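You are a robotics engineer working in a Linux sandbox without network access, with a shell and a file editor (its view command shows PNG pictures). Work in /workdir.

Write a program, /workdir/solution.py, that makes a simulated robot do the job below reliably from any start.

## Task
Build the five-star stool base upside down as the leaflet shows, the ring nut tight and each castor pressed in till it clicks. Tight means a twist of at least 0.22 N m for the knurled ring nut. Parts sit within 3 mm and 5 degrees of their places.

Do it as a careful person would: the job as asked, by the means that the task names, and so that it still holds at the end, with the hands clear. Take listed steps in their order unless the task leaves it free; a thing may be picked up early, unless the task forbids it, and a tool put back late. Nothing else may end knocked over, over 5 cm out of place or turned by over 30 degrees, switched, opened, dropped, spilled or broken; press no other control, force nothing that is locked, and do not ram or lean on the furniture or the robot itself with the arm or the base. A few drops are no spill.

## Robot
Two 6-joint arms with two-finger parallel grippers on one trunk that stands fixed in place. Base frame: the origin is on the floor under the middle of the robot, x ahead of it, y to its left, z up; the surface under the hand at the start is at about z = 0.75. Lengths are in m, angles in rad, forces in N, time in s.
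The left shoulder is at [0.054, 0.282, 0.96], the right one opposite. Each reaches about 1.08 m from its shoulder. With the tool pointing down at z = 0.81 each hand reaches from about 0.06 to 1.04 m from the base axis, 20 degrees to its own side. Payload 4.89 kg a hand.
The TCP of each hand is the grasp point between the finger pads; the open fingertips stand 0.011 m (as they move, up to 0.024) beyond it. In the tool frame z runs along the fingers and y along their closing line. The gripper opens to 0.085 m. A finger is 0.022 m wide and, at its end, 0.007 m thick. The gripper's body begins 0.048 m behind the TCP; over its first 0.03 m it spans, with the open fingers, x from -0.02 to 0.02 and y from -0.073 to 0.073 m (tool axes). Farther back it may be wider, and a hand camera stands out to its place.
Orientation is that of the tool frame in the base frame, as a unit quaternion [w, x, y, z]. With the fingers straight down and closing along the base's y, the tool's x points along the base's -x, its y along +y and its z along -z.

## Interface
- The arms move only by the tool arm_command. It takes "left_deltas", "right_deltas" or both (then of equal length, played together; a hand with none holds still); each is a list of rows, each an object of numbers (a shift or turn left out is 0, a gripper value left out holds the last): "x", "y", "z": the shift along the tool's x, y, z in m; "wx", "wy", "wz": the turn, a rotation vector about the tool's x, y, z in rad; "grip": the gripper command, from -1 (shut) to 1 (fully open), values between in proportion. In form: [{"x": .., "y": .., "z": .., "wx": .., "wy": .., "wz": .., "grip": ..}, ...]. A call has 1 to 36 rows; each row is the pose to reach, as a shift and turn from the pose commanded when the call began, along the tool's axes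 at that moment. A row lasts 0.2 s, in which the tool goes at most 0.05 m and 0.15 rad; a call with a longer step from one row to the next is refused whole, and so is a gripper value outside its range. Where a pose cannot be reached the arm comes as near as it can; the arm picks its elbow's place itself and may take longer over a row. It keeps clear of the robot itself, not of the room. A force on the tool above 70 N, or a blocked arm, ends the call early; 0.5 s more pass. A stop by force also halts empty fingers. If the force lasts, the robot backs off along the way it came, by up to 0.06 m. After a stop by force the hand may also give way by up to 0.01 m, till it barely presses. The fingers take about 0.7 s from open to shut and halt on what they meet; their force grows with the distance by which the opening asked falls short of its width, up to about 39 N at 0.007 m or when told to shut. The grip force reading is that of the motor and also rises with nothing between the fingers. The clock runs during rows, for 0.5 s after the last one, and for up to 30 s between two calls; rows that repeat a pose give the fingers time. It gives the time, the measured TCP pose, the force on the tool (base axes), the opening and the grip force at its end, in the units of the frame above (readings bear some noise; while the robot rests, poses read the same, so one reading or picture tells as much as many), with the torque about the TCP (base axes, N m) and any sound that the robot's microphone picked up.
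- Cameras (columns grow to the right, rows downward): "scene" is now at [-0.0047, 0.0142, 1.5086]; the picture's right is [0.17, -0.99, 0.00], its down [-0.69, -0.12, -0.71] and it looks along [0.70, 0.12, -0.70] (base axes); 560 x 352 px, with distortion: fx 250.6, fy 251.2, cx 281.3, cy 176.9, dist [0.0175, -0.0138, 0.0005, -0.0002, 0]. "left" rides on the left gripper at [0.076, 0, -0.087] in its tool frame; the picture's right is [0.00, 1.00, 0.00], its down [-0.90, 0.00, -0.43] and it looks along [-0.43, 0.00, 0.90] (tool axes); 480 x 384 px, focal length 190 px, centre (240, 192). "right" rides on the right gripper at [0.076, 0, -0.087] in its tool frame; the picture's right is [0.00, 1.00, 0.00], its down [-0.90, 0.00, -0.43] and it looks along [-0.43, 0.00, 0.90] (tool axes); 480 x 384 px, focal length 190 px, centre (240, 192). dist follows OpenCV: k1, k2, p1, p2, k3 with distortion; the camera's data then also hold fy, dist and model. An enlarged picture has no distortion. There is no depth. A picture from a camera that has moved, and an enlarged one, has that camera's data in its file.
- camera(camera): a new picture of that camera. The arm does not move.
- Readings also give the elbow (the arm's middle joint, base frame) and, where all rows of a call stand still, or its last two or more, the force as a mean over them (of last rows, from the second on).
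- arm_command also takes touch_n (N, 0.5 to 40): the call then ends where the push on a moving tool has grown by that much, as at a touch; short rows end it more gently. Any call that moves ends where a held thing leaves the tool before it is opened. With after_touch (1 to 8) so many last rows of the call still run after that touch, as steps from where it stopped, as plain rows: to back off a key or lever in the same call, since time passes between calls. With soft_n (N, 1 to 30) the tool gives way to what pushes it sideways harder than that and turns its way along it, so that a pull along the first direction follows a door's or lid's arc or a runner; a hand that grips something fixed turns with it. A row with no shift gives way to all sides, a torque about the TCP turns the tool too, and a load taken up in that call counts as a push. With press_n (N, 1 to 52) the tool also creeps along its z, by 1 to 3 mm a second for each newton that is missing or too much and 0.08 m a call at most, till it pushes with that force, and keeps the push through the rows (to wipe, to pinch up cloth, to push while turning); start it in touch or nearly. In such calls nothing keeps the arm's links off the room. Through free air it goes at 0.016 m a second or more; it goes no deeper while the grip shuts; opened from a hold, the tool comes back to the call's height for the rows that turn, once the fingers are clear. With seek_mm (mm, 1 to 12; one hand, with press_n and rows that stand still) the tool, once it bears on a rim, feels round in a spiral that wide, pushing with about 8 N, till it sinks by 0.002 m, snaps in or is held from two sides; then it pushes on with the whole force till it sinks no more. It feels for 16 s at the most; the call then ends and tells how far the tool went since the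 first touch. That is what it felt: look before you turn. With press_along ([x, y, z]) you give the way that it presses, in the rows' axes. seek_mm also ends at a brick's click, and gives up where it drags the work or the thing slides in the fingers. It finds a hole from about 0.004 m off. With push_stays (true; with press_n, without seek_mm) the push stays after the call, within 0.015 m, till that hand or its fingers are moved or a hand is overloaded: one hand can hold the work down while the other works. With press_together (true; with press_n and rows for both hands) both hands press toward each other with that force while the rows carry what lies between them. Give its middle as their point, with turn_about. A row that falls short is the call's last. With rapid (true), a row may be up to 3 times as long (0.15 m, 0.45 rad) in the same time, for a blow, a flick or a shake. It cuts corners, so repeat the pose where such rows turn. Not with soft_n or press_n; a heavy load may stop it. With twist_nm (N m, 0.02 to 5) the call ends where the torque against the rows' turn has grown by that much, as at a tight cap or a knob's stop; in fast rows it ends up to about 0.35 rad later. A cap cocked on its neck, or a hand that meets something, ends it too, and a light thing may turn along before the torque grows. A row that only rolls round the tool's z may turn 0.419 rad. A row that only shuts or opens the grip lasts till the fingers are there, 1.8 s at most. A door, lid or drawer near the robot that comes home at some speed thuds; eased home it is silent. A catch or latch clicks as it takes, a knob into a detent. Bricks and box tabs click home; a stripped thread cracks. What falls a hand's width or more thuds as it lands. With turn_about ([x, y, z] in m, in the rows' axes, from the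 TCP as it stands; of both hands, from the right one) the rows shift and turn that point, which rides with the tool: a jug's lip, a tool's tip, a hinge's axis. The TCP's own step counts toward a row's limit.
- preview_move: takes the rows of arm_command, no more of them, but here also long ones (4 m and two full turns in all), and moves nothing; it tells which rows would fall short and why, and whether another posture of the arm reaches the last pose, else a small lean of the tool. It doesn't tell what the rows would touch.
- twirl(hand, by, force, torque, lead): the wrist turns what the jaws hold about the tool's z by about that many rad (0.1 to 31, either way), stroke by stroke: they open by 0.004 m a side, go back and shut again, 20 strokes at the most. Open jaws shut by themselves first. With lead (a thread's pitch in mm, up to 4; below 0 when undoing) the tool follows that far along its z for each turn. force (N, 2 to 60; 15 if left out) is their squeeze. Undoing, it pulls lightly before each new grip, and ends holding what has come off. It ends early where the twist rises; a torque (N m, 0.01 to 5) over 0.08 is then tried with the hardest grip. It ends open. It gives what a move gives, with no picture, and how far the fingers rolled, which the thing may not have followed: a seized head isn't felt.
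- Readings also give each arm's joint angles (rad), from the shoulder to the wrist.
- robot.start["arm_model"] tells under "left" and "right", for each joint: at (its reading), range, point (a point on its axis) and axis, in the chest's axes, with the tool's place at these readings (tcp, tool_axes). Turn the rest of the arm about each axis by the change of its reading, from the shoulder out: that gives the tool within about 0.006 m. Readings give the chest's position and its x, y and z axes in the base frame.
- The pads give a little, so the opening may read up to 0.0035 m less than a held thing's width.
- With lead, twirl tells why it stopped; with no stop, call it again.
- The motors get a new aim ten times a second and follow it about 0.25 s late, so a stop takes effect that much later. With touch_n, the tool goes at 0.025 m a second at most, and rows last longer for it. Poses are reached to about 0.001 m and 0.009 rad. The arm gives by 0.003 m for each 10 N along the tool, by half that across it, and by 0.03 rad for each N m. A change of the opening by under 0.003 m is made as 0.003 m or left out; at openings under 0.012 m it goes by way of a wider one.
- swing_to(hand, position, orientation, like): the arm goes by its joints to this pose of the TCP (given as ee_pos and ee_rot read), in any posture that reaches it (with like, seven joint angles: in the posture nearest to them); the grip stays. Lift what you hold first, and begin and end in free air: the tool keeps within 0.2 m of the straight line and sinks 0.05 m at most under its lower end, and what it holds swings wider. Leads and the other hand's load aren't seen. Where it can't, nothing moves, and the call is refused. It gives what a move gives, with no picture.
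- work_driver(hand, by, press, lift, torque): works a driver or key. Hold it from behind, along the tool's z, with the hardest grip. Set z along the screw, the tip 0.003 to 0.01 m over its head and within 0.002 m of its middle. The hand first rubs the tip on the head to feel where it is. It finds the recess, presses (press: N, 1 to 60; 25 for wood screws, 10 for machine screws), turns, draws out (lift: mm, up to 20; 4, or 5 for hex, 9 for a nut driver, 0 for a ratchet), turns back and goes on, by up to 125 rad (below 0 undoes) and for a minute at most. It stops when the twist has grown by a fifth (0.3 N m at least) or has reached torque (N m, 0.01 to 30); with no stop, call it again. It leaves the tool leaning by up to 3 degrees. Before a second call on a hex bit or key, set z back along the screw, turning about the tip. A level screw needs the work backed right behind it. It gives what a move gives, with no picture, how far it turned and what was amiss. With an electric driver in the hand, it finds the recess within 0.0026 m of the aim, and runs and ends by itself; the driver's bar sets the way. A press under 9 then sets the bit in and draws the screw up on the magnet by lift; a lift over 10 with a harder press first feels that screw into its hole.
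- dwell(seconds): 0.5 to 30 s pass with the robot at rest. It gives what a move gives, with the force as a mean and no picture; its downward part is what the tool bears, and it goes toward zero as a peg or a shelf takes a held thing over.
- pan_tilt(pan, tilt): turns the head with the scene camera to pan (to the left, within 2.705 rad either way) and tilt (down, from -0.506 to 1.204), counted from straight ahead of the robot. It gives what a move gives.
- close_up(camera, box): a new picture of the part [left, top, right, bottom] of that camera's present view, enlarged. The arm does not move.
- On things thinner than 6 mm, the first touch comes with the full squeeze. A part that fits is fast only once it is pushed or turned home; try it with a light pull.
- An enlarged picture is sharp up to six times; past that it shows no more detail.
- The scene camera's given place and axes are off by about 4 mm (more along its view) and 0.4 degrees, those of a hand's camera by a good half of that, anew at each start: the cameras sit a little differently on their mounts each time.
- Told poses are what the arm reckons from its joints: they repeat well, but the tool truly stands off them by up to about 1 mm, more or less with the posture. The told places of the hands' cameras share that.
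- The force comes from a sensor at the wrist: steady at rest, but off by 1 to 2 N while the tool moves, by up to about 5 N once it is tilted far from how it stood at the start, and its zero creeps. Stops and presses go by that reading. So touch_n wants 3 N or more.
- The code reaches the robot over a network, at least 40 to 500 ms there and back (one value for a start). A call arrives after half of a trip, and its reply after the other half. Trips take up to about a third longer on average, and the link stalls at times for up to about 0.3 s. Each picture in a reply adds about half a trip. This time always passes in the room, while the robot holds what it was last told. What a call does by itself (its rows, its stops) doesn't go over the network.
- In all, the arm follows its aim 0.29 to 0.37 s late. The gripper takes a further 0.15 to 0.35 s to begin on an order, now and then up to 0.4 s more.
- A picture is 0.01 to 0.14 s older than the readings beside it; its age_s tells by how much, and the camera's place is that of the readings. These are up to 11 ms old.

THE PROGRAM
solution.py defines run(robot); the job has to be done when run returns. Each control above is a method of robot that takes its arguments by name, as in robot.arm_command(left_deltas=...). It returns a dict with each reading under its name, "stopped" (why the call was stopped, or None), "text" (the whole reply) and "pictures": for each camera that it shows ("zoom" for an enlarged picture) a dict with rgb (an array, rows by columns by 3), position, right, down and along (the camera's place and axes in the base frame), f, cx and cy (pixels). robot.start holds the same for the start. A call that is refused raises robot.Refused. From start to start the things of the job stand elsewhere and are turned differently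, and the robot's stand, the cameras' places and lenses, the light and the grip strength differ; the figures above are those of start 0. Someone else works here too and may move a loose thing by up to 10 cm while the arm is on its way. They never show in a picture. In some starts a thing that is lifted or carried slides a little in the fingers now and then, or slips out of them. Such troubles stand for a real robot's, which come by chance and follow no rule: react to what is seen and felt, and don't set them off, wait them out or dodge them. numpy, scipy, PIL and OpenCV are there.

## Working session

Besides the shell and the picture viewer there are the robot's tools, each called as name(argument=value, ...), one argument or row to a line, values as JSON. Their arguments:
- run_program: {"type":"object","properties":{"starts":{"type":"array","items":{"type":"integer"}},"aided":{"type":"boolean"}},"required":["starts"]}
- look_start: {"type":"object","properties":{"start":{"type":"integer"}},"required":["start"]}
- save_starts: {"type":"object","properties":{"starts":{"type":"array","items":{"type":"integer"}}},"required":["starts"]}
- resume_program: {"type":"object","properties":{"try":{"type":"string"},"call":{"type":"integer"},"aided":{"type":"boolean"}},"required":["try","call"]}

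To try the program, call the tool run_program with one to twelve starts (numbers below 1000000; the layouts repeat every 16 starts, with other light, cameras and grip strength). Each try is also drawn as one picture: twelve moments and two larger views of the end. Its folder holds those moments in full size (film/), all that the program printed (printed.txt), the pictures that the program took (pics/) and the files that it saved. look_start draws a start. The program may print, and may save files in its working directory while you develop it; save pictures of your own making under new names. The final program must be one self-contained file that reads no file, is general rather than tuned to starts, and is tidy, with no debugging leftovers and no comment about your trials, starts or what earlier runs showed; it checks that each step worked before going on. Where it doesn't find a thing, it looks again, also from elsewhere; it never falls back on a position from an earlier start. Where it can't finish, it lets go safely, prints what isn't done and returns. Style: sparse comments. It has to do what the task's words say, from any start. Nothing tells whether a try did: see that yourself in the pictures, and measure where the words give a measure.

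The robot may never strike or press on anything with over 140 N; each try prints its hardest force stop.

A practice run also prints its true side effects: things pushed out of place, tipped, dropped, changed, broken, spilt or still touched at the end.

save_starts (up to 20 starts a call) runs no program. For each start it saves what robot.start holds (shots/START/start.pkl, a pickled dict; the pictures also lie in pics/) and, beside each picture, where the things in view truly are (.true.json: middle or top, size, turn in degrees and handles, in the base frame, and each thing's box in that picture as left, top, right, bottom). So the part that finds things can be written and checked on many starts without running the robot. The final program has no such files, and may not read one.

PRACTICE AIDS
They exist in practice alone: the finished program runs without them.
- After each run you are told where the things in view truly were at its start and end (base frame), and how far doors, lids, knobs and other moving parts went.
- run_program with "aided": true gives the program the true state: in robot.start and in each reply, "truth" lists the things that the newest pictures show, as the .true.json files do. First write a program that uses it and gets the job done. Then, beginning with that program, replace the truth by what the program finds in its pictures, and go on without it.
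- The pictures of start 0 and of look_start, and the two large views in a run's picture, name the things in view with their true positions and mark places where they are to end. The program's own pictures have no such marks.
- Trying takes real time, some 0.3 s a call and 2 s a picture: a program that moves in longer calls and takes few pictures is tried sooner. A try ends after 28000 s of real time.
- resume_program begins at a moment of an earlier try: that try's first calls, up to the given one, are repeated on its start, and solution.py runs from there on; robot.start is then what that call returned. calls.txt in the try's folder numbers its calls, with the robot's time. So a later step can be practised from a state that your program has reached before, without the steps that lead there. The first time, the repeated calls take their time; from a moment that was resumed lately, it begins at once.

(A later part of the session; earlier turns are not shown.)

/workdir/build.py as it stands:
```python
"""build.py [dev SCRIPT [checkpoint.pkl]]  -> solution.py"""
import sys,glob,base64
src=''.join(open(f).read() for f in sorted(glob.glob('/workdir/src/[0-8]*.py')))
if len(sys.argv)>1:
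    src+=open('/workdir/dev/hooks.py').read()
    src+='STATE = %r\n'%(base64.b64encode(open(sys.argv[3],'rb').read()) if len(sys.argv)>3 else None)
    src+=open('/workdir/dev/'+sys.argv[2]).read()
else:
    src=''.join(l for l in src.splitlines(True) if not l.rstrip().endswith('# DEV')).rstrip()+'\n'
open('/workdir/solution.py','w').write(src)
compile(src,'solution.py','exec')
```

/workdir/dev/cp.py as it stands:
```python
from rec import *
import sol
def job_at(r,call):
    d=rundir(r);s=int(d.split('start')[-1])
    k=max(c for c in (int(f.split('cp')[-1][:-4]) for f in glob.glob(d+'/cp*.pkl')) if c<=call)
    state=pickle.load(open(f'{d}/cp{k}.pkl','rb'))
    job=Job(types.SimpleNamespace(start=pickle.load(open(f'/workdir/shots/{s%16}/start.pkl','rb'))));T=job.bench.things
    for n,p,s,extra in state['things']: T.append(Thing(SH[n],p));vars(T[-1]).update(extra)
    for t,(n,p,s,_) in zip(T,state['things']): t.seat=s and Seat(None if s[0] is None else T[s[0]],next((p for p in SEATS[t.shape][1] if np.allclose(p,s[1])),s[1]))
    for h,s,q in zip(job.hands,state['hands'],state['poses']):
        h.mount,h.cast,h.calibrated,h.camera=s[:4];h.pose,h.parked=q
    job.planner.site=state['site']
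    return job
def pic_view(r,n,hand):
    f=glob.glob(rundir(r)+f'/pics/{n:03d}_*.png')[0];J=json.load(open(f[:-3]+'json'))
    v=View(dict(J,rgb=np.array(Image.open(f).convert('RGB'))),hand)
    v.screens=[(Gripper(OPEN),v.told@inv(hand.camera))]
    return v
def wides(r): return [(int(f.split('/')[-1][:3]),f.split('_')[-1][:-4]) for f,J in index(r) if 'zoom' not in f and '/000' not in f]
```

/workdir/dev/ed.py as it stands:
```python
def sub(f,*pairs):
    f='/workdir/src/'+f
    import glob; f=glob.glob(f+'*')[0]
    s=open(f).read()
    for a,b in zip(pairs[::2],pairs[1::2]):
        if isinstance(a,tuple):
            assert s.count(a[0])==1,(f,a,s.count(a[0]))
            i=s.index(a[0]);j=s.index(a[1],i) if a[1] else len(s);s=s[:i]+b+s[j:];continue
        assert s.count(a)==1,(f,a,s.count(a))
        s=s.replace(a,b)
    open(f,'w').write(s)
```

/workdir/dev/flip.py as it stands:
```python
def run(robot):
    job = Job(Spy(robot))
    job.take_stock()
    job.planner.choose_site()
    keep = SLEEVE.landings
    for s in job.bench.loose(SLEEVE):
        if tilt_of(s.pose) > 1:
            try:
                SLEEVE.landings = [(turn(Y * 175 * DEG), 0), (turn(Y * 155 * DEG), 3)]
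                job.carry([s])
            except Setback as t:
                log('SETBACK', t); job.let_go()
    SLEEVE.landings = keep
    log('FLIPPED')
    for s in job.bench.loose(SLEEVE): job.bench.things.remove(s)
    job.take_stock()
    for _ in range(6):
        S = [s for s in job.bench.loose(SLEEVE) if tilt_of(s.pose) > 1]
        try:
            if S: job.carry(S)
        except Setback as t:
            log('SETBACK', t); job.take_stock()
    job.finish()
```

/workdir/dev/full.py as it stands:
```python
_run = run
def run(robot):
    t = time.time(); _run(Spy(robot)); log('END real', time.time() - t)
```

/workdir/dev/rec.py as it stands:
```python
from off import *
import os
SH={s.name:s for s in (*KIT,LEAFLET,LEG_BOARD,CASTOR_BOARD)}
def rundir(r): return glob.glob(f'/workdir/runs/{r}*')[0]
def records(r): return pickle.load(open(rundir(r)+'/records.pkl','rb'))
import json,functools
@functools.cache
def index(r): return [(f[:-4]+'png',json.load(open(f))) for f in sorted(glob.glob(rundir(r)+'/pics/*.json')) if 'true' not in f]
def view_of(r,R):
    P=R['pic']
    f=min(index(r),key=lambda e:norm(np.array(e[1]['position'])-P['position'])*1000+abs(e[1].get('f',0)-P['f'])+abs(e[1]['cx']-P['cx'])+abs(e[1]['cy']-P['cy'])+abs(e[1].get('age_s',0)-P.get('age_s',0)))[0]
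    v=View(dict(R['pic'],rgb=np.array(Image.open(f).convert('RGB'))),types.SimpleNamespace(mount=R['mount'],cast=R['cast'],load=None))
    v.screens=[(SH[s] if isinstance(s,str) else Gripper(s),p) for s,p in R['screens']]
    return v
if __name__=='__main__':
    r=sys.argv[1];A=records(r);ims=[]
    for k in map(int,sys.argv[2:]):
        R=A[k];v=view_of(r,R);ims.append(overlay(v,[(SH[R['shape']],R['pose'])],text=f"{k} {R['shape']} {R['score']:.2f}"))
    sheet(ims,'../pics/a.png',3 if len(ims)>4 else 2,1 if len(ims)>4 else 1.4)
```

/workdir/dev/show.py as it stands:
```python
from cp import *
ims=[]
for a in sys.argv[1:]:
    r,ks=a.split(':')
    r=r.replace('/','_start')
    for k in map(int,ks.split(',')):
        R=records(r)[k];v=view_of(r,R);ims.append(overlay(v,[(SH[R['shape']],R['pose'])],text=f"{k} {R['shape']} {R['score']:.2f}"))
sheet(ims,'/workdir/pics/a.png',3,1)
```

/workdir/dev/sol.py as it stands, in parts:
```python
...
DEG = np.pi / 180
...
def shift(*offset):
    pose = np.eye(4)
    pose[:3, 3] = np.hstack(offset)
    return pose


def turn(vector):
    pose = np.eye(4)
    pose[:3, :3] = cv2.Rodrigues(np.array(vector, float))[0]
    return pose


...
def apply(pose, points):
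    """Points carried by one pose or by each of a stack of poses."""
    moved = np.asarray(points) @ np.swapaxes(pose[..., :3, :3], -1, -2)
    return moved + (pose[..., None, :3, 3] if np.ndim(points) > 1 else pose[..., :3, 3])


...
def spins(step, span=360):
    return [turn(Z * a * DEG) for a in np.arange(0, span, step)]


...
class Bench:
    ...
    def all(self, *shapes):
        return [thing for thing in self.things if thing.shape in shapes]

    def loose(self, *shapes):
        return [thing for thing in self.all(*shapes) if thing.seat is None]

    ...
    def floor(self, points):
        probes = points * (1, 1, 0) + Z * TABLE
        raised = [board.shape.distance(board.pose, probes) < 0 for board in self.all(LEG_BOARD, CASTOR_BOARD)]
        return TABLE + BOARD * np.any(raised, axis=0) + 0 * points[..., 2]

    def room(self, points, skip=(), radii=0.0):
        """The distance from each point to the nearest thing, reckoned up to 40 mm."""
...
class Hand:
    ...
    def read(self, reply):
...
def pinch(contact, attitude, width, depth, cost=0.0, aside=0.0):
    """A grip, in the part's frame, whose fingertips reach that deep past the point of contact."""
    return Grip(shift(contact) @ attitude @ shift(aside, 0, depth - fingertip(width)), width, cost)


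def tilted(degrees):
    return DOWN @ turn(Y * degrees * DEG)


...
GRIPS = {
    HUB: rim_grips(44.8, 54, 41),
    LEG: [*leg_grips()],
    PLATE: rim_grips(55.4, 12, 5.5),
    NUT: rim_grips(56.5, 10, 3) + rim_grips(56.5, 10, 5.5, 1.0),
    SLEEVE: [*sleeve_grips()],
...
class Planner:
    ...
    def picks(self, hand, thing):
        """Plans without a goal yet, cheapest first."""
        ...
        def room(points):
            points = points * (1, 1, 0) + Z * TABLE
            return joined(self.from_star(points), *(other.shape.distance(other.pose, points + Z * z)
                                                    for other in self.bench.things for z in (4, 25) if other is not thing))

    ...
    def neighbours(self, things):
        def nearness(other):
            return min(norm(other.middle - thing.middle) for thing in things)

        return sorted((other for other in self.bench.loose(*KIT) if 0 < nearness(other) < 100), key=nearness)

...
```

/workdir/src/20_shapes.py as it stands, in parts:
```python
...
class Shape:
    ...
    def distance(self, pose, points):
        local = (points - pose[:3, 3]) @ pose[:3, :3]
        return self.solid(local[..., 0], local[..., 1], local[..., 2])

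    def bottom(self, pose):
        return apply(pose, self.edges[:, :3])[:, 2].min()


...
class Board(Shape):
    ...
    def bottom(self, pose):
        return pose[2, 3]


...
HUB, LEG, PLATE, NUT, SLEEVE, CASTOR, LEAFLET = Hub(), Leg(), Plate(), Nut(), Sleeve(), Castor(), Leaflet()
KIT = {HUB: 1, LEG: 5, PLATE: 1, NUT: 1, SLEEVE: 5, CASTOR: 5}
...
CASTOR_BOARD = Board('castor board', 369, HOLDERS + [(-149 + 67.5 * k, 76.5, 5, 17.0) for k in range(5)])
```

run_program(
  starts=[61,63,68],
)

```text
start 61: the program ran to its end; ended at 304 s after 139 calls; force stops 0; side effects: none; picture: runs/033_start61/film.png
truly, at the start (base frame, m): slotted hub middle [0.73, 0.259, 0.783], turned -146.0 degrees; aluminium leg middle [0.625, 0.561, 0.777], turned -90.0 degrees; nylon sleeve middle [0.552, -0.095, 0.76], turned 55.0 degrees; aluminium leg middle [0.681, 0.561, 0.777], turned -90.0 degrees; nylon sleeve middle [0.662, 0.012, 0.76], turned 148.0 degrees; aluminium leg middle [0.737, 0.562, 0.777], turned -90.0 degrees; nylon sleeve middle [0.615, -0.073, 0.771], turned 90.0 degrees; aluminium leg middle [0.793, 0.562, 0.777], turned -90.0 degrees; nylon sleeve middle [0.786, -0.045, 0.771], turned 60.0 degrees; aluminium leg middle [0.849, 0.562, 0.777], turned -90.0 degrees; nylon sleeve middle [0.944, 0.013, 0.762], turned -159.0 degrees; retaining plate middle [0.94, 0.608, 0.767], turned -90.0 degrees; push-in castor middle [0.562, -0.197, 0.78], turned 170.0 degrees; push-in castor middle [0.681, -0.14, 0.789], turned 71.0 degrees; push-in castor middle [0.664, -0.264, 0.774], turned 127.0 degrees; push-in castor middle [0.801, -0.151, 0.783], turned 159.0 degrees
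truly, at the end (base frame, m): slotted hub middle [0.73, 0.259, 0.783], turned -146.0 degrees; aluminium leg middle [0.625, 0.561, 0.777], turned -90.0 degrees; nylon sleeve middle [0.612, 0.222, 0.762], turned -28.0 degrees; aluminium leg middle [0.681, 0.561, 0.777], turned -90.0 degrees; nylon sleeve middle [0.673, 0.083, 0.762], turned 107.0 degrees; aluminium leg middle [0.737, 0.562, 0.777], turned -90.0 degrees; nylon sleeve middle [0.615, -0.073, 0.771], turned 90.0 degrees; aluminium leg middle [0.793, 0.562, 0.777], turned -90.0 degrees; nylon sleeve middle [0.786, -0.045, 0.771], turned 60.0 degrees; aluminium leg middle [0.849, 0.562, 0.777], turned -90.0 degrees; nylon sleeve middle [0.944, 0.013, 0.762], turned -159.0 degrees; retaining plate middle [0.94, 0.608, 0.767], turned -90.0 degrees; push-in castor middle [0.668, 0.384, 0.774], turned -87.0 degrees; push-in castor middle [0.681, -0.14, 0.789], turned 71.0 degrees; push-in castor middle [0.664, -0.264, 0.774], turned 127.0 degrees; push-in castor middle [0.801, -0.151, 0.783], turned 159.0 degrees

start 63: the program ran to its end; ended at 200 s after 112 calls; force stops 0; side effects: none; picture: runs/033_start63/film.png
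truly, at the start (base frame, m): slotted hub middle [0.746, 0.217, 0.783], turned -163.0 degrees; aluminium leg middle [0.607, 0.574, 0.777], turned -90.0 degrees; nylon sleeve middle [0.646, 0.022, 0.759], turned 180.0 degrees; aluminium leg middle [0.663, 0.574, 0.777], turned -90.0 degrees; nylon sleeve middle [0.621, -0.122, 0.771], turned -1.0 degrees; aluminium leg middle [0.719, 0.574, 0.777], turned -90.0 degrees; nylon sleeve middle [0.595, -0.032, 0.771], turned -178.0 degrees; aluminium leg middle [0.775, 0.574, 0.777], turned -90.0 degrees; nylon sleeve middle [0.865, 0.067, 0.762], turned -16.0 degrees; aluminium leg middle [0.831, 0.574, 0.777], turned -90.0 degrees; nylon sleeve middle [0.907, 0.013, 0.762], turned -147.0 degrees; retaining plate middle [0.922, 0.62, 0.767], turned -90.0 degrees; push-in castor middle [0.57, -0.202, 0.783], turned -135.0 degrees; push-in castor middle [0.716, -0.1, 0.783], turned 150.0 degrees; push-in castor middle [0.74, -0.199, 0.783], turned 55.0 degrees; push-in castor middle [0.876, -0.139, 0.783], turned -147.0 degrees
truly, at the end (base frame, m): slotted hub middle [0.746, 0.217, 0.783], turned -163.0 degrees; aluminium leg middle [0.607, 0.574, 0.777], turned -90.0 degrees; nylon sleeve middle [0.606, 0.409, 0.762], turned -144.0 degrees; aluminium leg middle [0.663, 0.574, 0.777], turned -90.0 degrees; nylon sleeve middle [0.621, -0.122, 0.771], turned -1.0 degrees; aluminium leg middle [0.719, 0.574, 0.777], turned -90.0 degrees; nylon sleeve middle [0.595, -0.032, 0.771], turned -178.0 degrees; aluminium leg middle [0.775, 0.574, 0.777], turned -90.0 degrees; nylon sleeve middle [0.865, 0.067, 0.762], turned -16.0 degrees; aluminium leg middle [0.831, 0.574, 0.777], turned -90.0 degrees; nylon sleeve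 middle [0.907, 0.013, 0.762], turned -147.0 degrees; retaining plate middle [0.922, 0.62, 0.767], turned -90.0 degrees; push-in castor middle [0.57, -0.202, 0.783], turned -135.0 degrees; push-in castor middle [0.716, -0.1, 0.783], turned 150.0 degrees; push-in castor middle [0.74, -0.199, 0.783], turned 55.0 degrees; push-in castor middle [0.876, -0.139, 0.783], turned -147.0 degrees

start 68: the program ran to its end; ended at 196 s after 109 calls; force stops 0; side effects: none; picture: runs/033_start68/film.png
truly, at the start (base frame, m): slotted hub middle [0.722, 0.17, 0.783], turned 45.0 degrees; aluminium leg middle [0.631, 0.547, 0.777], turned -87.0 degrees; nylon sleeve middle [0.647, -0.109, 0.771], turned -91.0 degrees; aluminium leg middle [0.687, 0.55, 0.777], turned -87.0 degrees; nylon sleeve middle [0.736, -0.064, 0.771], turned -96.0 degrees; aluminium leg middle [0.743, 0.553, 0.777], turned -87.0 degrees; nylon sleeve middle [0.728, 0.01, 0.759], turned -175.0 degrees; aluminium leg middle [0.799, 0.557, 0.777], turned -87.0 degrees; aluminium leg middle [0.855, 0.56, 0.777], turned -87.0 degrees; nylon sleeve middle [0.841, -0.027, 0.771], turned 49.0 degrees; retaining plate middle [0.943, 0.611, 0.767], turned -87.0 degrees; push-in castor middle [0.595, -0.209, 0.783], turned -14.0 degrees; push-in castor middle [0.713, -0.13, 0.785], turned 36.0 degrees; push-in castor middle [0.795, -0.203, 0.783], turned -1.0 degrees; push-in castor middle [0.866, -0.117, 0.785], turned 175.0 degrees; push-in castor middle [0.962, -0.151, 0.776], turned -76.0 degrees
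truly, at the end (base frame, m): slotted hub middle [0.722, 0.17, 0.783], turned 45.0 degrees; aluminium leg middle [0.631, 0.547, 0.777], turned -87.0 degrees; nylon sleeve middle [0.647, -0.109, 0.771], turned -91.0 degrees; aluminium leg middle [0.687, 0.55, 0.777], turned -87.0 degrees; nylon sleeve middle [0.736, -0.064, 0.771], turned -96.0 degrees; aluminium leg middle [0.743, 0.553, 0.777], turned -87.0 degrees; nylon sleeve middle [0.644, 0.373, 0.762], turned -156.0 degrees; aluminium leg middle [0.799, 0.557, 0.777], turned -87.0 degrees; nylon sleeve middle [0.976, -0.074, 0.762], turned 18.0 degrees; aluminium leg middle [0.855, 0.56, 0.777], turned -87.0 degrees; nylon sleeve middle [0.841, -0.027, 0.771], turned 49.0 degrees; retaining plate middle [0.943, 0.611, 0.767], turned -87.0 degrees; push-in castor middle [0.595, -0.209, 0.783], turned -14.0 degrees; push-in castor middle [0.713, -0.13, 0.785], turned 36.0 degrees; push-in castor middle [0.795, -0.203, 0.783], turned -1.0 degrees; push-in castor middle [0.866, -0.117, 0.785], turned 175.0 degrees
```

```bash
cd /workdir; for d in runs/033*; do echo $d; sed -n '/FLIPPED/,$p' $d/log.txt | grep -v "cand.* [0-9] 0\.\|tilt 0.0$" | cut -c1-150; done; python3 build.py dev full.py
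```

```text
runs/033_start61
[85 t189 c46] FLIPPED
[98 t206 c48]   cand 0 castor [653. 382. 774.] 89 0.65
[99 t206 c49]   see#33 castor 0.82 moved [-0.6   1.09 -0.33] [-2.9  -1.59 -2.36] at [709.62 402.25 774.14] tilt 90.0
[100 t206 c50]   cand 0 sleeve [664.  13. 761.] 79 0.82
[101 t206 c50]   see#35 sleeve 0.84 moved [-0.04  0.2  -0.04] [ 0.29 -0.31  0.11] at [656.44   0.74 757.42] tilt 78.22
[103 t206 c51]   cand 0 sleeve [555. -95. 760.] 75 0.79
[104 t206 c51]   see#38 sleeve 0.61 moved [-0.26 -1.29  0.  ] [-5.78  2.76  0.28] at [ 548.62 -109.51  758.29] tilt 81.57
[108 t232 c51]   see#39 sleeve 0.96 moved [-0.66  1.16 -0.05] [3.22 8.48 2.49] at [655.9    1.74 757.76] tilt 79.76
[108 t232 c52] carry sleeve right cost 5.12 [663.32  14.49 760.42] to spot [671.61  82.84 749.7 ] tilts 29.76 50.0
[111 t239 c52]   grip 22.8 23 [2.  0.8 1. ]
[114 t245 c52]   see#40 sleeve 0.95 moved [-0.34  0.3  -0.44] [  0.47   0.94 -10.63] at [670.15  83.28 769.42] tilt 1.18
[114 t245 c52]   lay 0 [  0.52   1.06 -10.26]
[116 t249 c52]    STOP arm_command stopped in row 1 (right hand): TOUCH
[120 t257 c52]   see#41 sleeve 0.52 moved [ 13.56  -2.2  -20.45] [ 2.2  -2.17  1.37] at [ 562.6  -111.76  737.09] tilt 78.65
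[122 t261 c53]   cand 0 sleeve [549. -94. 761.] 80 0.81
[123 t261 c53]   see#42 sleeve 0.95 moved [-0.03 -0.06 -0.16] [-0.   -0.08  0.17] at [562.5  -99.54 757.7 ] tilt 79.61
[125 t270 c53]   see#43 sleeve 0.92 moved [0.42 0.37 0.01] [ 1.6  -0.78 -0.11] at [562.94 -99.12 757.74] tilt 79.72
[125 t270 c53] carry sleeve right cost 8.21 [549.3  -93.5  760.42] to spot [611.61 222.84 749.7 ] tilts 39.72 40.0
[128 t278 c53]   grip 22.8 23 [ 1.4 -0.5  0.4]
[131 t284 c54]   see#44 sleeve 0.88 moved [-0.18 -0.38  0.37] [0.11 0.01 7.95] at [611.87 221.86 768.99] tilt 0.19
[131 t284 c54]   lay 0 [0.02 0.19 7.85]
[133 t288 c54]    STOP arm_command stopped in row 1 (right hand): TOUCH
runs/033_start63
[73 t130 c43] FLIPPED
[87 t145 c48]   cand 0 castor [ 578. -196.  784.] 104 0.43
[88 t145 c49]   see#32 castor 0.42 moved [-10.29   3.48  -0.52] [18.88 98.19 -0.83] at [ 606.35 -196.25  829.7 ] tilt 155.53
[88 t145 c50]   cand 0 castor [ 573. -194.  784.] 106 0.36
[89 t145 c51]   see#33 castor 0.42 moved [-6.68  2.46 -0.04] [ 1.14 -6.3   7.01] at [ 614.24 -198.33  820.38] tilt 111.67
[93 t145 c54]   cand 0 sleeve [646.  26. 761.] 82 0.66
[94 t145 c54]   see#38 sleeve 0.73 moved [-0.09  0.35 -0.37] [ 2.3   4.19 -0.31] at [645.29  11.33 757.75] tilt 79.76
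[98 t173 c55]   see#39 sleeve 0.96 moved [-0.45 -0.8   0.03] [ 0.6  15.25  2.57] at [644.79  10.53 757.82] tilt 79.93
[98 t173 c55] carry sleeve right cost 4.64 [645.55  25.28 760.45] to spot [604.94 410.07 749.7 ] tilts 29.93 50.0
[101 t178 c55]   grip 22.3 23 [1.2 0.1 0.2]
[104 t184 c55]   see#40 sleeve 0.96 moved [-0.74  2.6  -0.52] [-0.13 -0.66 -6.04] at [603.32 412.95 768.8 ] tilt 0.68
[104 t184 c55]   lay 0 [-0.   -0.68 -5.98]
runs/033_start68
[73 t131 c41] FLIPPED
[88 t147 c44]   see#32 sleeve 0.98 moved [0.05 1.4  0.72] [12.12 -1.05  1.27] at [736.11 -57.5  760.03] tilt 15.17
[88 t147 c44]   cand 0 sleeve [728.  14. 761.] 71 0.89
[89 t147 c44]   see#33 sleeve 0.82 moved [ 0.14 -1.65  0.11] [-10.46  -9.59  -2.48] at [728.33  -2.06 758.69] tilt 82.23
[95 t166 c45]   see#36 sleeve 0.97 moved [ 0.   -1.08 -0.26] [ 2.24 -1.5  -0.25] at [728.33  -3.05 757.87] tilt 80.05
[95 t166 c45] carry sleeve left cost 4.7 [727.85  11.71 760.46] to spot [643.16 377.12 749.7 ] tilts 30.05 50.0
[98 t172 c45]   grip 22.0 23 [ 0.  -0.1  1.3]
[101 t178 c45]   see#37 sleeve 0.89 moved [ 0.05  4.11 -0.78] [ 0.11 -0.39 -8.42] at [643.51 380.99 767.99] tilt 0.67
[101 t178 c45]   lay 0 [ 0.03 -0.67 -8.37]
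```

```bash
cd /workdir/dev; export OMP_NUM_THREADS=1 OPENBLAS_NUM_THREADS=1; cat > e1.py <<'EOF'
from ed import sub
sub('20','(turn(Y * 108 * DEG), 12)]','*((turn(Y * 108 * DEG) @ spin, 12) for spin in spins(30, 180))]')
EOF
python3 e1.py; python3 - <<'EOF'
s=open('flip.py').read()
s=s.replace("    keep = SLEEVE.landings\n","    keep, G = SLEEVE.landings, GRIPS[SLEEVE]\n    GRIPS[SLEEVE] = [pinch(Z * 8, spin @ tilted(t), 16, d) for spin in spins(180) for t in (120, -120, 125, -125) for d in (0, -1.5, -3)]\n").replace("    SLEEVE.landings = keep\n","    SLEEVE.landings, GRIPS[SLEEVE] = keep, G\n").replace("175 *","165 *")
open('flip.py','w').write(s)
EOF
cd ..; python3 build.py dev flip.py; cd dev; time python3 t13.py | cut -c1-70;  python3 show.py 033/63:32,33 033/68:32
```

```text
16 1 sleeve [ 633. -214.  768.] 180 [94, 131] 3264 True [(2.9, 'castor
17 1 sleeve [974. -60. 758.] 180 [9, 25] 3648 True [(18.9, 'castor boa
18 2 sleeve [734. 298. 758.] 180 [45, 10] 3648 True [(12.6, 'leg'), (2
18 2 sleeve [ 775. -197.  768.] 180 [59, 178] 3648 True [(3.0, 'castor
20 2 sleeve [898.   8. 758.] 180 [39, 20] 4032 True [(5.4, 'castor boa
21 1 sleeve [743. -86. 758.] 180 [51, 43] 4032 True [(8.2, 'leg'), (11
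22 2 sleeve [1053.   -7.  765.] 0 [0, 0] 3456 False [(7.6, 'leaflet'),
23 2 sleeve [ 871. -103.  768.] 180 [23, 94] 3840 True [(2.3, 'castor 
24 2 retaining plate [1097.  686.  767.] 8 [0, 0] 120 False [(48.6, 'l
25 1 sleeve [784. -58. 768.] 180 [141, 167] 2880 True [(3.0, 'castor b
25 2 castor [1075.  -68.  774.] 90 [0, 0] 959 False [(12.3, 'leaflet')
26 1 castor [1090.  -49.  775.] 90 [0, 0] 725 False [(5.5, 'leaflet'),
27 1 sleeve [775. -62. 768.] 180 [121, 159] 3840 True [(3.0, 'castor b
27 2 sleeve [658.  30. 758.] 180 [195, 187] 3264 True [(26.5, 'castor 
30 1 sleeve [859. 146. 758.] 180 [157, 28] 4032 True [(42.9, 'castor b
real	0m30.418s
user	0m28.744s
sys	0m1.604s
```

run_program(
  starts=[61,63,68],
)

```text
start 61: the program ran to its end; ended at 325 s after 142 calls; force stops 0; side effects: none; picture: runs/034_start61/film.png
truly, at the start (base frame, m): slotted hub middle [0.73, 0.259, 0.783], turned -146.0 degrees; aluminium leg middle [0.625, 0.561, 0.777], turned -90.0 degrees; nylon sleeve middle [0.552, -0.095, 0.76], turned 55.0 degrees; aluminium leg middle [0.681, 0.561, 0.777], turned -90.0 degrees; nylon sleeve middle [0.662, 0.012, 0.76], turned 148.0 degrees; aluminium leg middle [0.737, 0.562, 0.777], turned -90.0 degrees; nylon sleeve middle [0.615, -0.073, 0.771], turned 90.0 degrees; aluminium leg middle [0.793, 0.562, 0.777], turned -90.0 degrees; nylon sleeve middle [0.786, -0.045, 0.771], turned 60.0 degrees; aluminium leg middle [0.849, 0.562, 0.777], turned -90.0 degrees; nylon sleeve middle [0.944, 0.013, 0.762], turned -159.0 degrees; retaining plate middle [0.94, 0.608, 0.767], turned -90.0 degrees; push-in castor middle [0.562, -0.197, 0.78], turned 170.0 degrees; push-in castor middle [0.681, -0.14, 0.789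], turned 71.0 degrees; push-in castor middle [0.664, -0.264, 0.774], turned 127.0 degrees; push-in castor middle [0.801, -0.151, 0.783], turned 159.0 degrees
truly, at the end (base frame, m): slotted hub middle [0.73, 0.259, 0.783], turned -146.0 degrees; aluminium leg middle [0.625, 0.561, 0.777], turned -90.0 degrees; nylon sleeve middle [0.616, 0.224, 0.762], turned 39.0 degrees; aluminium leg middle [0.681, 0.561, 0.777], turned -90.0 degrees; nylon sleeve middle [0.672, 0.083, 0.762], turned 98.0 degrees; aluminium leg middle [0.737, 0.562, 0.777], turned -90.0 degrees; nylon sleeve middle [0.615, -0.073, 0.771], turned 90.0 degrees; aluminium leg middle [0.793, 0.562, 0.777], turned -90.0 degrees; nylon sleeve middle [0.786, -0.045, 0.771], turned 60.0 degrees; aluminium leg middle [0.849, 0.562, 0.777], turned -90.0 degrees; nylon sleeve middle [0.944, 0.013, 0.762], turned -159.0 degrees; retaining plate middle [0.94, 0.608, 0.767], turned -90.0 degrees; push-in castor middle [0.67, 0.385, 0.774], turned -87.0 degrees; push-in castor middle [0.681, -0.14, 0.789], turned 71.0 degrees; push-in castor middle [0.664, -0.264, 0.774], turned 127.0 degrees; push-in castor middle [0.801, -0.151, 0.783], turned 159.0 degrees

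start 63: the program ran to its end; ended at 272 s after 141 calls; force stops 0; side effects: none; picture: runs/034_start63/film.png
truly, at the start (base frame, m): slotted hub middle [0.746, 0.217, 0.783], turned -163.0 degrees; aluminium leg middle [0.607, 0.574, 0.777], turned -90.0 degrees; nylon sleeve middle [0.646, 0.022, 0.759], turned 180.0 degrees; aluminium leg middle [0.663, 0.574, 0.777], turned -90.0 degrees; nylon sleeve middle [0.621, -0.122, 0.771], turned -1.0 degrees; aluminium leg middle [0.719, 0.574, 0.777], turned -90.0 degrees; nylon sleeve middle [0.595, -0.032, 0.771], turned -178.0 degrees; aluminium leg middle [0.775, 0.574, 0.777], turned -90.0 degrees; nylon sleeve middle [0.865, 0.067, 0.762], turned -16.0 degrees; aluminium leg middle [0.831, 0.574, 0.777], turned -90.0 degrees; nylon sleeve middle [0.907, 0.013, 0.762], turned -147.0 degrees; retaining plate middle [0.922, 0.62, 0.767], turned -90.0 degrees; push-in castor middle [0.57, -0.202, 0.783], turned -135.0 degrees; push-in castor middle [0.716, -0.1, 0.783], turned 150.0 degrees; push-in castor middle [0.74, -0.199, 0.783], turned 55.0 degrees; push-in castor middle [0.876, -0.139, 0.783], turned -147.0 degrees
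truly, at the end (base frame, m): slotted hub middle [0.746, 0.217, 0.783], turned -163.0 degrees; aluminium leg middle [0.607, 0.574, 0.777], turned -90.0 degrees; nylon sleeve middle [0.686, 0.39, 0.762], turned -103.0 degrees; aluminium leg middle [0.663, 0.574, 0.777], turned -90.0 degrees; nylon sleeve middle [0.621, -0.122, 0.771], turned -1.0 degrees; aluminium leg middle [0.719, 0.574, 0.777], turned -90.0 degrees; nylon sleeve middle [0.595, -0.032, 0.771], turned -178.0 degrees; aluminium leg middle [0.775, 0.574, 0.777], turned -90.0 degrees; nylon sleeve middle [0.865, 0.067, 0.762], turned -16.0 degrees; aluminium leg middle [0.831, 0.574, 0.777], turned -90.0 degrees; nylon sleeve middle [0.907, 0.013, 0.762], turned -147.0 degrees; retaining plate middle [0.922, 0.62, 0.767], turned -90.0 degrees; push-in castor middle [0.57, -0.202, 0.783], turned -135.0 degrees; push-in castor middle [0.716, -0.1, 0.783], turned 150.0 degrees; push-in castor middle [0.74, -0.199, 0.783], turned 55.0 degrees; push-in castor middle [0.876, -0.139, 0.783], turned -147.0 degrees

start 68: the program ran to its end; ended at 222 s after 113 calls; force stops 0; side effects: none; picture: runs/034_start68/film.png
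truly, at the start (base frame, m): slotted hub middle [0.722, 0.17, 0.783], turned 45.0 degrees; aluminium leg middle [0.631, 0.547, 0.777], turned -87.0 degrees; nylon sleeve middle [0.647, -0.109, 0.771], turned -91.0 degrees; aluminium leg middle [0.687, 0.55, 0.777], turned -87.0 degrees; nylon sleeve middle [0.736, -0.064, 0.771], turned -96.0 degrees; aluminium leg middle [0.743, 0.553, 0.777], turned -87.0 degrees; nylon sleeve middle [0.728, 0.01, 0.759], turned -175.0 degrees; aluminium leg middle [0.799, 0.557, 0.777], turned -87.0 degrees; aluminium leg middle [0.855, 0.56, 0.777], turned -87.0 degrees; nylon sleeve middle [0.841, -0.027, 0.771], turned 49.0 degrees; retaining plate middle [0.943, 0.611, 0.767], turned -87.0 degrees; push-in castor middle [0.595, -0.209, 0.783], turned -14.0 degrees; push-in castor middle [0.713, -0.13, 0.785], turned 36.0 degrees; push-in castor middle [0.795, -0.203, 0.783], turned -1.0 degrees; push-in castor middle [0.866, -0.117, 0.785], turned 175.0 degrees; push-in castor middle [0.962, -0.151, 0.776], turned -76.0 degrees
truly, at the end (base frame, m): slotted hub middle [0.722, 0.17, 0.783], turned 45.0 degrees; aluminium leg middle [0.631, 0.547, 0.777], turned -87.0 degrees; nylon sleeve middle [0.647, -0.109, 0.771], turned -91.0 degrees; aluminium leg middle [0.687, 0.55, 0.777], turned -87.0 degrees; nylon sleeve middle [0.736, -0.064, 0.771], turned -96.0 degrees; aluminium leg middle [0.743, 0.553, 0.777], turned -87.0 degrees; nylon sleeve middle [0.642, 0.373, 0.762], turned -173.0 degrees; aluminium leg middle [0.799, 0.557, 0.777], turned -87.0 degrees; nylon sleeve middle [0.976, -0.074, 0.762], turned 18.0 degrees; aluminium leg middle [0.855, 0.56, 0.777], turned -87.0 degrees; nylon sleeve middle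 [0.841, -0.027, 0.771], turned 49.0 degrees; retaining plate middle [0.943, 0.611, 0.767], turned -87.0 degrees; push-in castor middle [0.595, -0.209, 0.783], turned -14.0 degrees; push-in castor middle [0.713, -0.13, 0.785], turned 36.0 degrees; push-in castor middle [0.795, -0.203, 0.783], turned -1.0 degrees; push-in castor middle [0.866, -0.117, 0.785], turned 175.0 degrees
```

```bash
cd /workdir; for d in runs/034*; do echo $d; grep -B5 FLIPPED $d/log.txt | cut -c1-150 | grep "carry\|lay"; sed -n '/FLIPPED/,$p' $d/log.txt | grep -v "cand.* [0-9] 0\.\|tilt 0.0$\|castor\|STOP" | cut -c1-150; done; python3 build.py dev full.py
```

```text
runs/034_start61
[78 t192 c59]   lay 0 [-0.33  0.32 -2.84]
[85 t204 c60] FLIPPED
[102 t221 c70]   cand 0 sleeve [664.  14. 761.] 78 0.84
[103 t221 c70]   see#37 sleeve 0.87 moved [-0.15 -0.23 -0.15] [0.44 4.1  1.  ] at [656.07   1.39 757.86] tilt 80.01
[103 t221 c70]   cand 0 sleeve [555. -95. 761.] 81 0.83
[104 t221 c71]   see#38 sleeve 0.5 moved [ 0.09 -0.7  -2.07] [-85.18  50.41  -8.29] at [554.89 -96.07 773.5 ] tilt 180.0
[106 t221 c71]   cand 0 sleeve [556. -97. 760.] 85 0.64
[107 t221 c71]   see#41 sleeve 0.64 moved [-2.05  0.46  0.03] [-3.6  -3.45 -6.1 ] at [ 548.54 -110.26  759.69] tilt 86.9
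[111 t256 c73]   see#42 sleeve 0.92 moved [-0.02 -0.52 -0.05] [-2.81 -5.59 -1.43] at [656.     0.92 757.7 ] tilt 79.62
[111 t256 c74] carry sleeve left cost 5.07 [663.48  13.64 760.41] to spot [674.46  83.32 749.7 ] tilts 29.62 50.0
[114 t264 c74]   grip 22.8 23 [ 0.4 -1.  -0.7]
[117 t271 c74]   see#43 sleeve 0.97 moved [ 2.95  0.73 -1.19] [-1.37  3.05 -0.99] at [676.28  83.03 768.36] tilt 3.28
[117 t271 c74]   lay 0 [-1.56  2.89 -1.12]
[123 t282 c75]   see#44 sleeve 0.35 moved [1.14 6.83 9.47] [ -5.94 -10.41   2.08] at [ 550.3  -103.7   769.59] tilt 88.56
[125 t286 c75]   cand 0 sleeve [549. -94. 761.] 79 0.81
[126 t286 c75]   see#45 sleeve 0.92 moved [-0.   -0.05 -0.29] [ 0.71 -0.8  -0.3 ] at [563.09 -99.61 757.58] tilt 79.61
[128 t293 c76]   see#46 sleeve 0.92 moved [ 0.43 -0.33 -0.4 ] [-0.18 -0.39 -0.09] at [563.53 -99.97 757.29] tilt 80.04
[128 t293 c77] carry sleeve left cost 9.09 [549.89 -94.3  759.88] to spot [614.46 223.32 749.7 ] tilts 40.04 40.0
[131 t301 c77]   grip 22.8 23 [-1.4 -0.1 -1.4]
[134 t307 c78]   see#47 sleeve 0.92 moved [-1.01 -0.17 -0.33] [-0.61  0.4  -0.  ] at [615.04 222.48 769.45] tilt 0.7
[134 t307 c78]   lay 0 [-0.65  0.28 -0.11]
runs/034_start63
[74 t152 c61] carry sleeve left cost 5.73 [645.33  26.43 760.43] to spot [668.77 389.1  775.68] tilts 40.08 45.0
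[80 t165 c61]   lay 0 [ 2.53  1.6  -0.95]
[84 t170 c61] FLIPPED
[104 t185 c75]   cand 0 sleeve [662. 393. 759.] 178 0.82
[105 t185 c75]   see#39 sleeve 0.88 moved [ 0.14 -0.03 -0.13] [-1.75 -0.56 -0.01] at [661.77 392.99 773.5 ] tilt 180.0
[110 t215 c77]   see#41 sleeve 0.94 moved [ 0.2  -1.35 -0.79] [-1.25 -2.57 12.17] at [661.27 391.89 772.69] tilt 177.15
[110 t215 c80] carry sleeve left cost 16.29 [661.97 391.63 757.71] to spot [619.28 410.11 768.2 ] tilts 32.85 42.0
[113 t224 c80]   grip 15.5 16 [-1.1  2.3  2.7]
[116 t229 c80]   see#42 sleeve 0.83 moved [-0.62 -0.11 -0.13] [-0.24 -0.03  0.53] at [619.34 410.31 788.18] tilt 108.3
[116 t229 c80]   lay 0 [-0.42 -0.3   0.35]
[122 t238 c81]   see#43 sleeve 0.47 moved [-1.53 -2.14  9.43] [  0.66 -72.     0.91] at [603.49 407.97 788.  ] tilt 180.0
[124 t241 c81]   cand 0 sleeve [613. 409. 761.] 80 0.88
[125 t241 c81]   see#44 sleeve 0.92 moved [ 0.12 -0.09 -0.35] [-5.18 -0.16  1.07] at [628.3  409.72 757.69] tilt 79.6
[127 t246 c82]   see#45 sleeve 0.91 moved [ 0.68 -0.61 -1.08] [-0.4  -0.37  0.2 ] at [629.   409.14 756.69] tilt 79.94
[127 t246 c82] carry sleeve left cost 5.46 [614.26 408.13 759.31] to spot [685.02 390.11 749.7 ] tilts 29.94 50.0
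[130 t252 c82]   grip 22.7 23 [-1.2  1.1  2.7]
[133 t257 c83]   see#46 sleeve 0.93 moved [-0.4  -0.2  -0.51] [0.69 0.4  0.  ] at [685.   390.32 769.09] tilt 1.04
[133 t257 c83]   lay 0 [0.99 0.33 0.16]
runs/034_start68
[74 t152 c54] FLIPPED
[91 t169 c60]   see#32 sleeve 0.98 moved [-1.38  0.88  0.48] [ 6.9  10.08  1.5 ] at [ 643.87 -105.28  759.55] tilt 12.8
[92 t169 c60]   cand 0 sleeve [728.  14. 761.] 71 0.88
[93 t169 c60]   see#34 sleeve 0.77 moved [-0.1   0.01  0.31] [-1.79 12.79  4.26] at [728.6   -0.12 756.48] tilt 72.58
[99 t192 c62]   see#37 sleeve 0.96 moved [-0.21 -2.17 -0.5 ] [-7.47  0.32 -0.17] at [728.33  -2.75 757.87] tilt 80.04
[99 t192 c63] carry sleeve left cost 4.69 [727.85  12.02 760.46] to spot [643.26 377.32 749.7 ] tilts 30.04 50.0
[102 t199 c63]   grip 22.0 23 [0.2 0.4 1.7]
[105 t205 c63]   see#38 sleeve 0.89 moved [ 0.17  4.37 -0.54] [ 0.36 -0.11  8.09] at [643.6  381.78 769.2 ] tilt 0.37
[105 t205 c63]   lay 0 [ 0.2  -0.31  8.1 ]
```

View /workdir/pics/a.png

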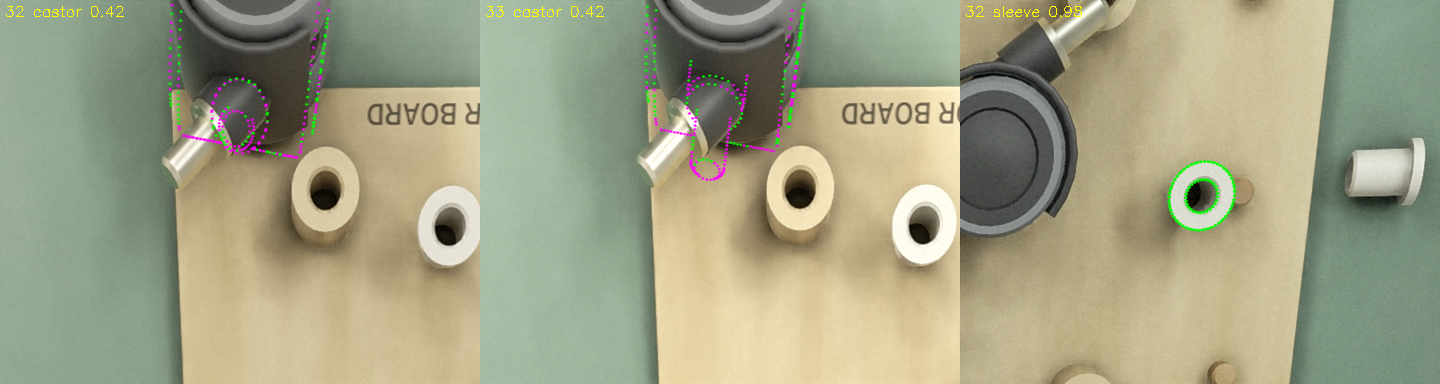

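```bash
cd /workdir; cat runs/0{1[5-9],2,3}*/log.txt 2>/dev/null | grep SETBACK | sed 's/.*SETBACK//' | sort | uniq -c | sort -rn | head -20; cd dev; export OMP_NUM_THREADS=1 OPENBLAS_NUM_THREADS=1; cat > t14.py <<'EOF'
from cp import *
rng=np.random.default_rng(0)
sol.log=lambda *a:None
def drops(job,sh,N):
    b=job.bench;t=b.loose(sh)[0];n=0
    board=b.all(CASTOR_BOARD)[0].middle
    while n<N:
        m=np.array([rng.uniform(560,1000),rng.uniform(board[1]-130,board[1]+520),0])
        pose=turn(Z*rng.uniform(0,7))@(sh.rests[1] if sh is SLEEVE else sh.rests[rng.integers(4)])@shift(-sh.middle)
        pose=shift(m[0],m[1],b.floor(m)-sh.bottom(pose))@pose
        H=apply(pose,sh.edges[:,:3])
        if b.room(H+Z*0.6,[t]).min()>0.3 and all(sh.distance(pose,o.hull).min()>0 for o in b.all(*KIT) if o is not t):
            t.pose=pose;n+=1;yield t
if __name__=='__main__':
  for r,call,sh in ('031_start70',290,SLEEVE),('031_start70',420,CASTOR):
    job=job_at(r,call);b=job.bench;P=job.planner;P.due=sh;bad=[]
    for t in drops(job,sh,250):
        if not any(P.picks(h,t) for h in job.hands):
            bad.append((min((round(float(o.shape.distance(o.pose,t.hull+Z*6*(b.floor(t.middle)>755)).min()),1),o.shape.name) for o in b.things if o is not t),bool(P.neighbours([t]))))
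    print(sh.name,len(bad),sorted(bad))
EOF
python3 t14.py
```

```text
     21  toppled
     16  no way to take a leg
     14  the way was not clear, or the part slipped
      8  the base is not where it was
      7  the views do not agree
      7  no way to take a sleeve
      7  a leg slipped out of the fingers
      7  a castor did not click
      5  a castor is not where it was
      4  the nut is not tight
      4  no way to take a retaining plate
      4  no way to take a hub
      4  no way to take a castor
      3  the sleeve is not where it was
      3  the fingers missed a sleeve
      3  a retaining plate slipped out of the fingers
      2  the hub is not where it was
      2  the base was not found
      2  a sleeve is not in its seat
      2  a hub slipped out of the fingers
sleeve 23 [((0.8, 'castor'), True), ((1.1, 'hub'), False), ((1.1, 'leg'), False), ((1.8, 'castor'), True), ((2.2, 'castor'), True), ((2.3, 'sleeve'), True), ((2.6, 'castor'), True), ((2.7, 'sleeve'), True), ((2.9, 'leg'), False), ((3.0, 'castor'), True), ((3.1, 'leg'), False), ((3.3, 'castor board'), True), ((3.5, 'castor'), True), ((3.9, 'sleeve'), True), ((4.4, 'leg'), False), ((4.7, 'castor'), True), ((5.0, 'leg'), False), ((5.9, 'castor board'), True), ((5.9, 'castor board'), True), ((5.9, 'castor board'), True), ((7.4, 'leg'), False), ((9.9, 'leg'), False), ((11.0, 'sleeve'), True)]
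castor 3 [((3.0, 'hub'), False), ((3.3, 'leg'), False), ((5.9, 'castor board'), True)]
```

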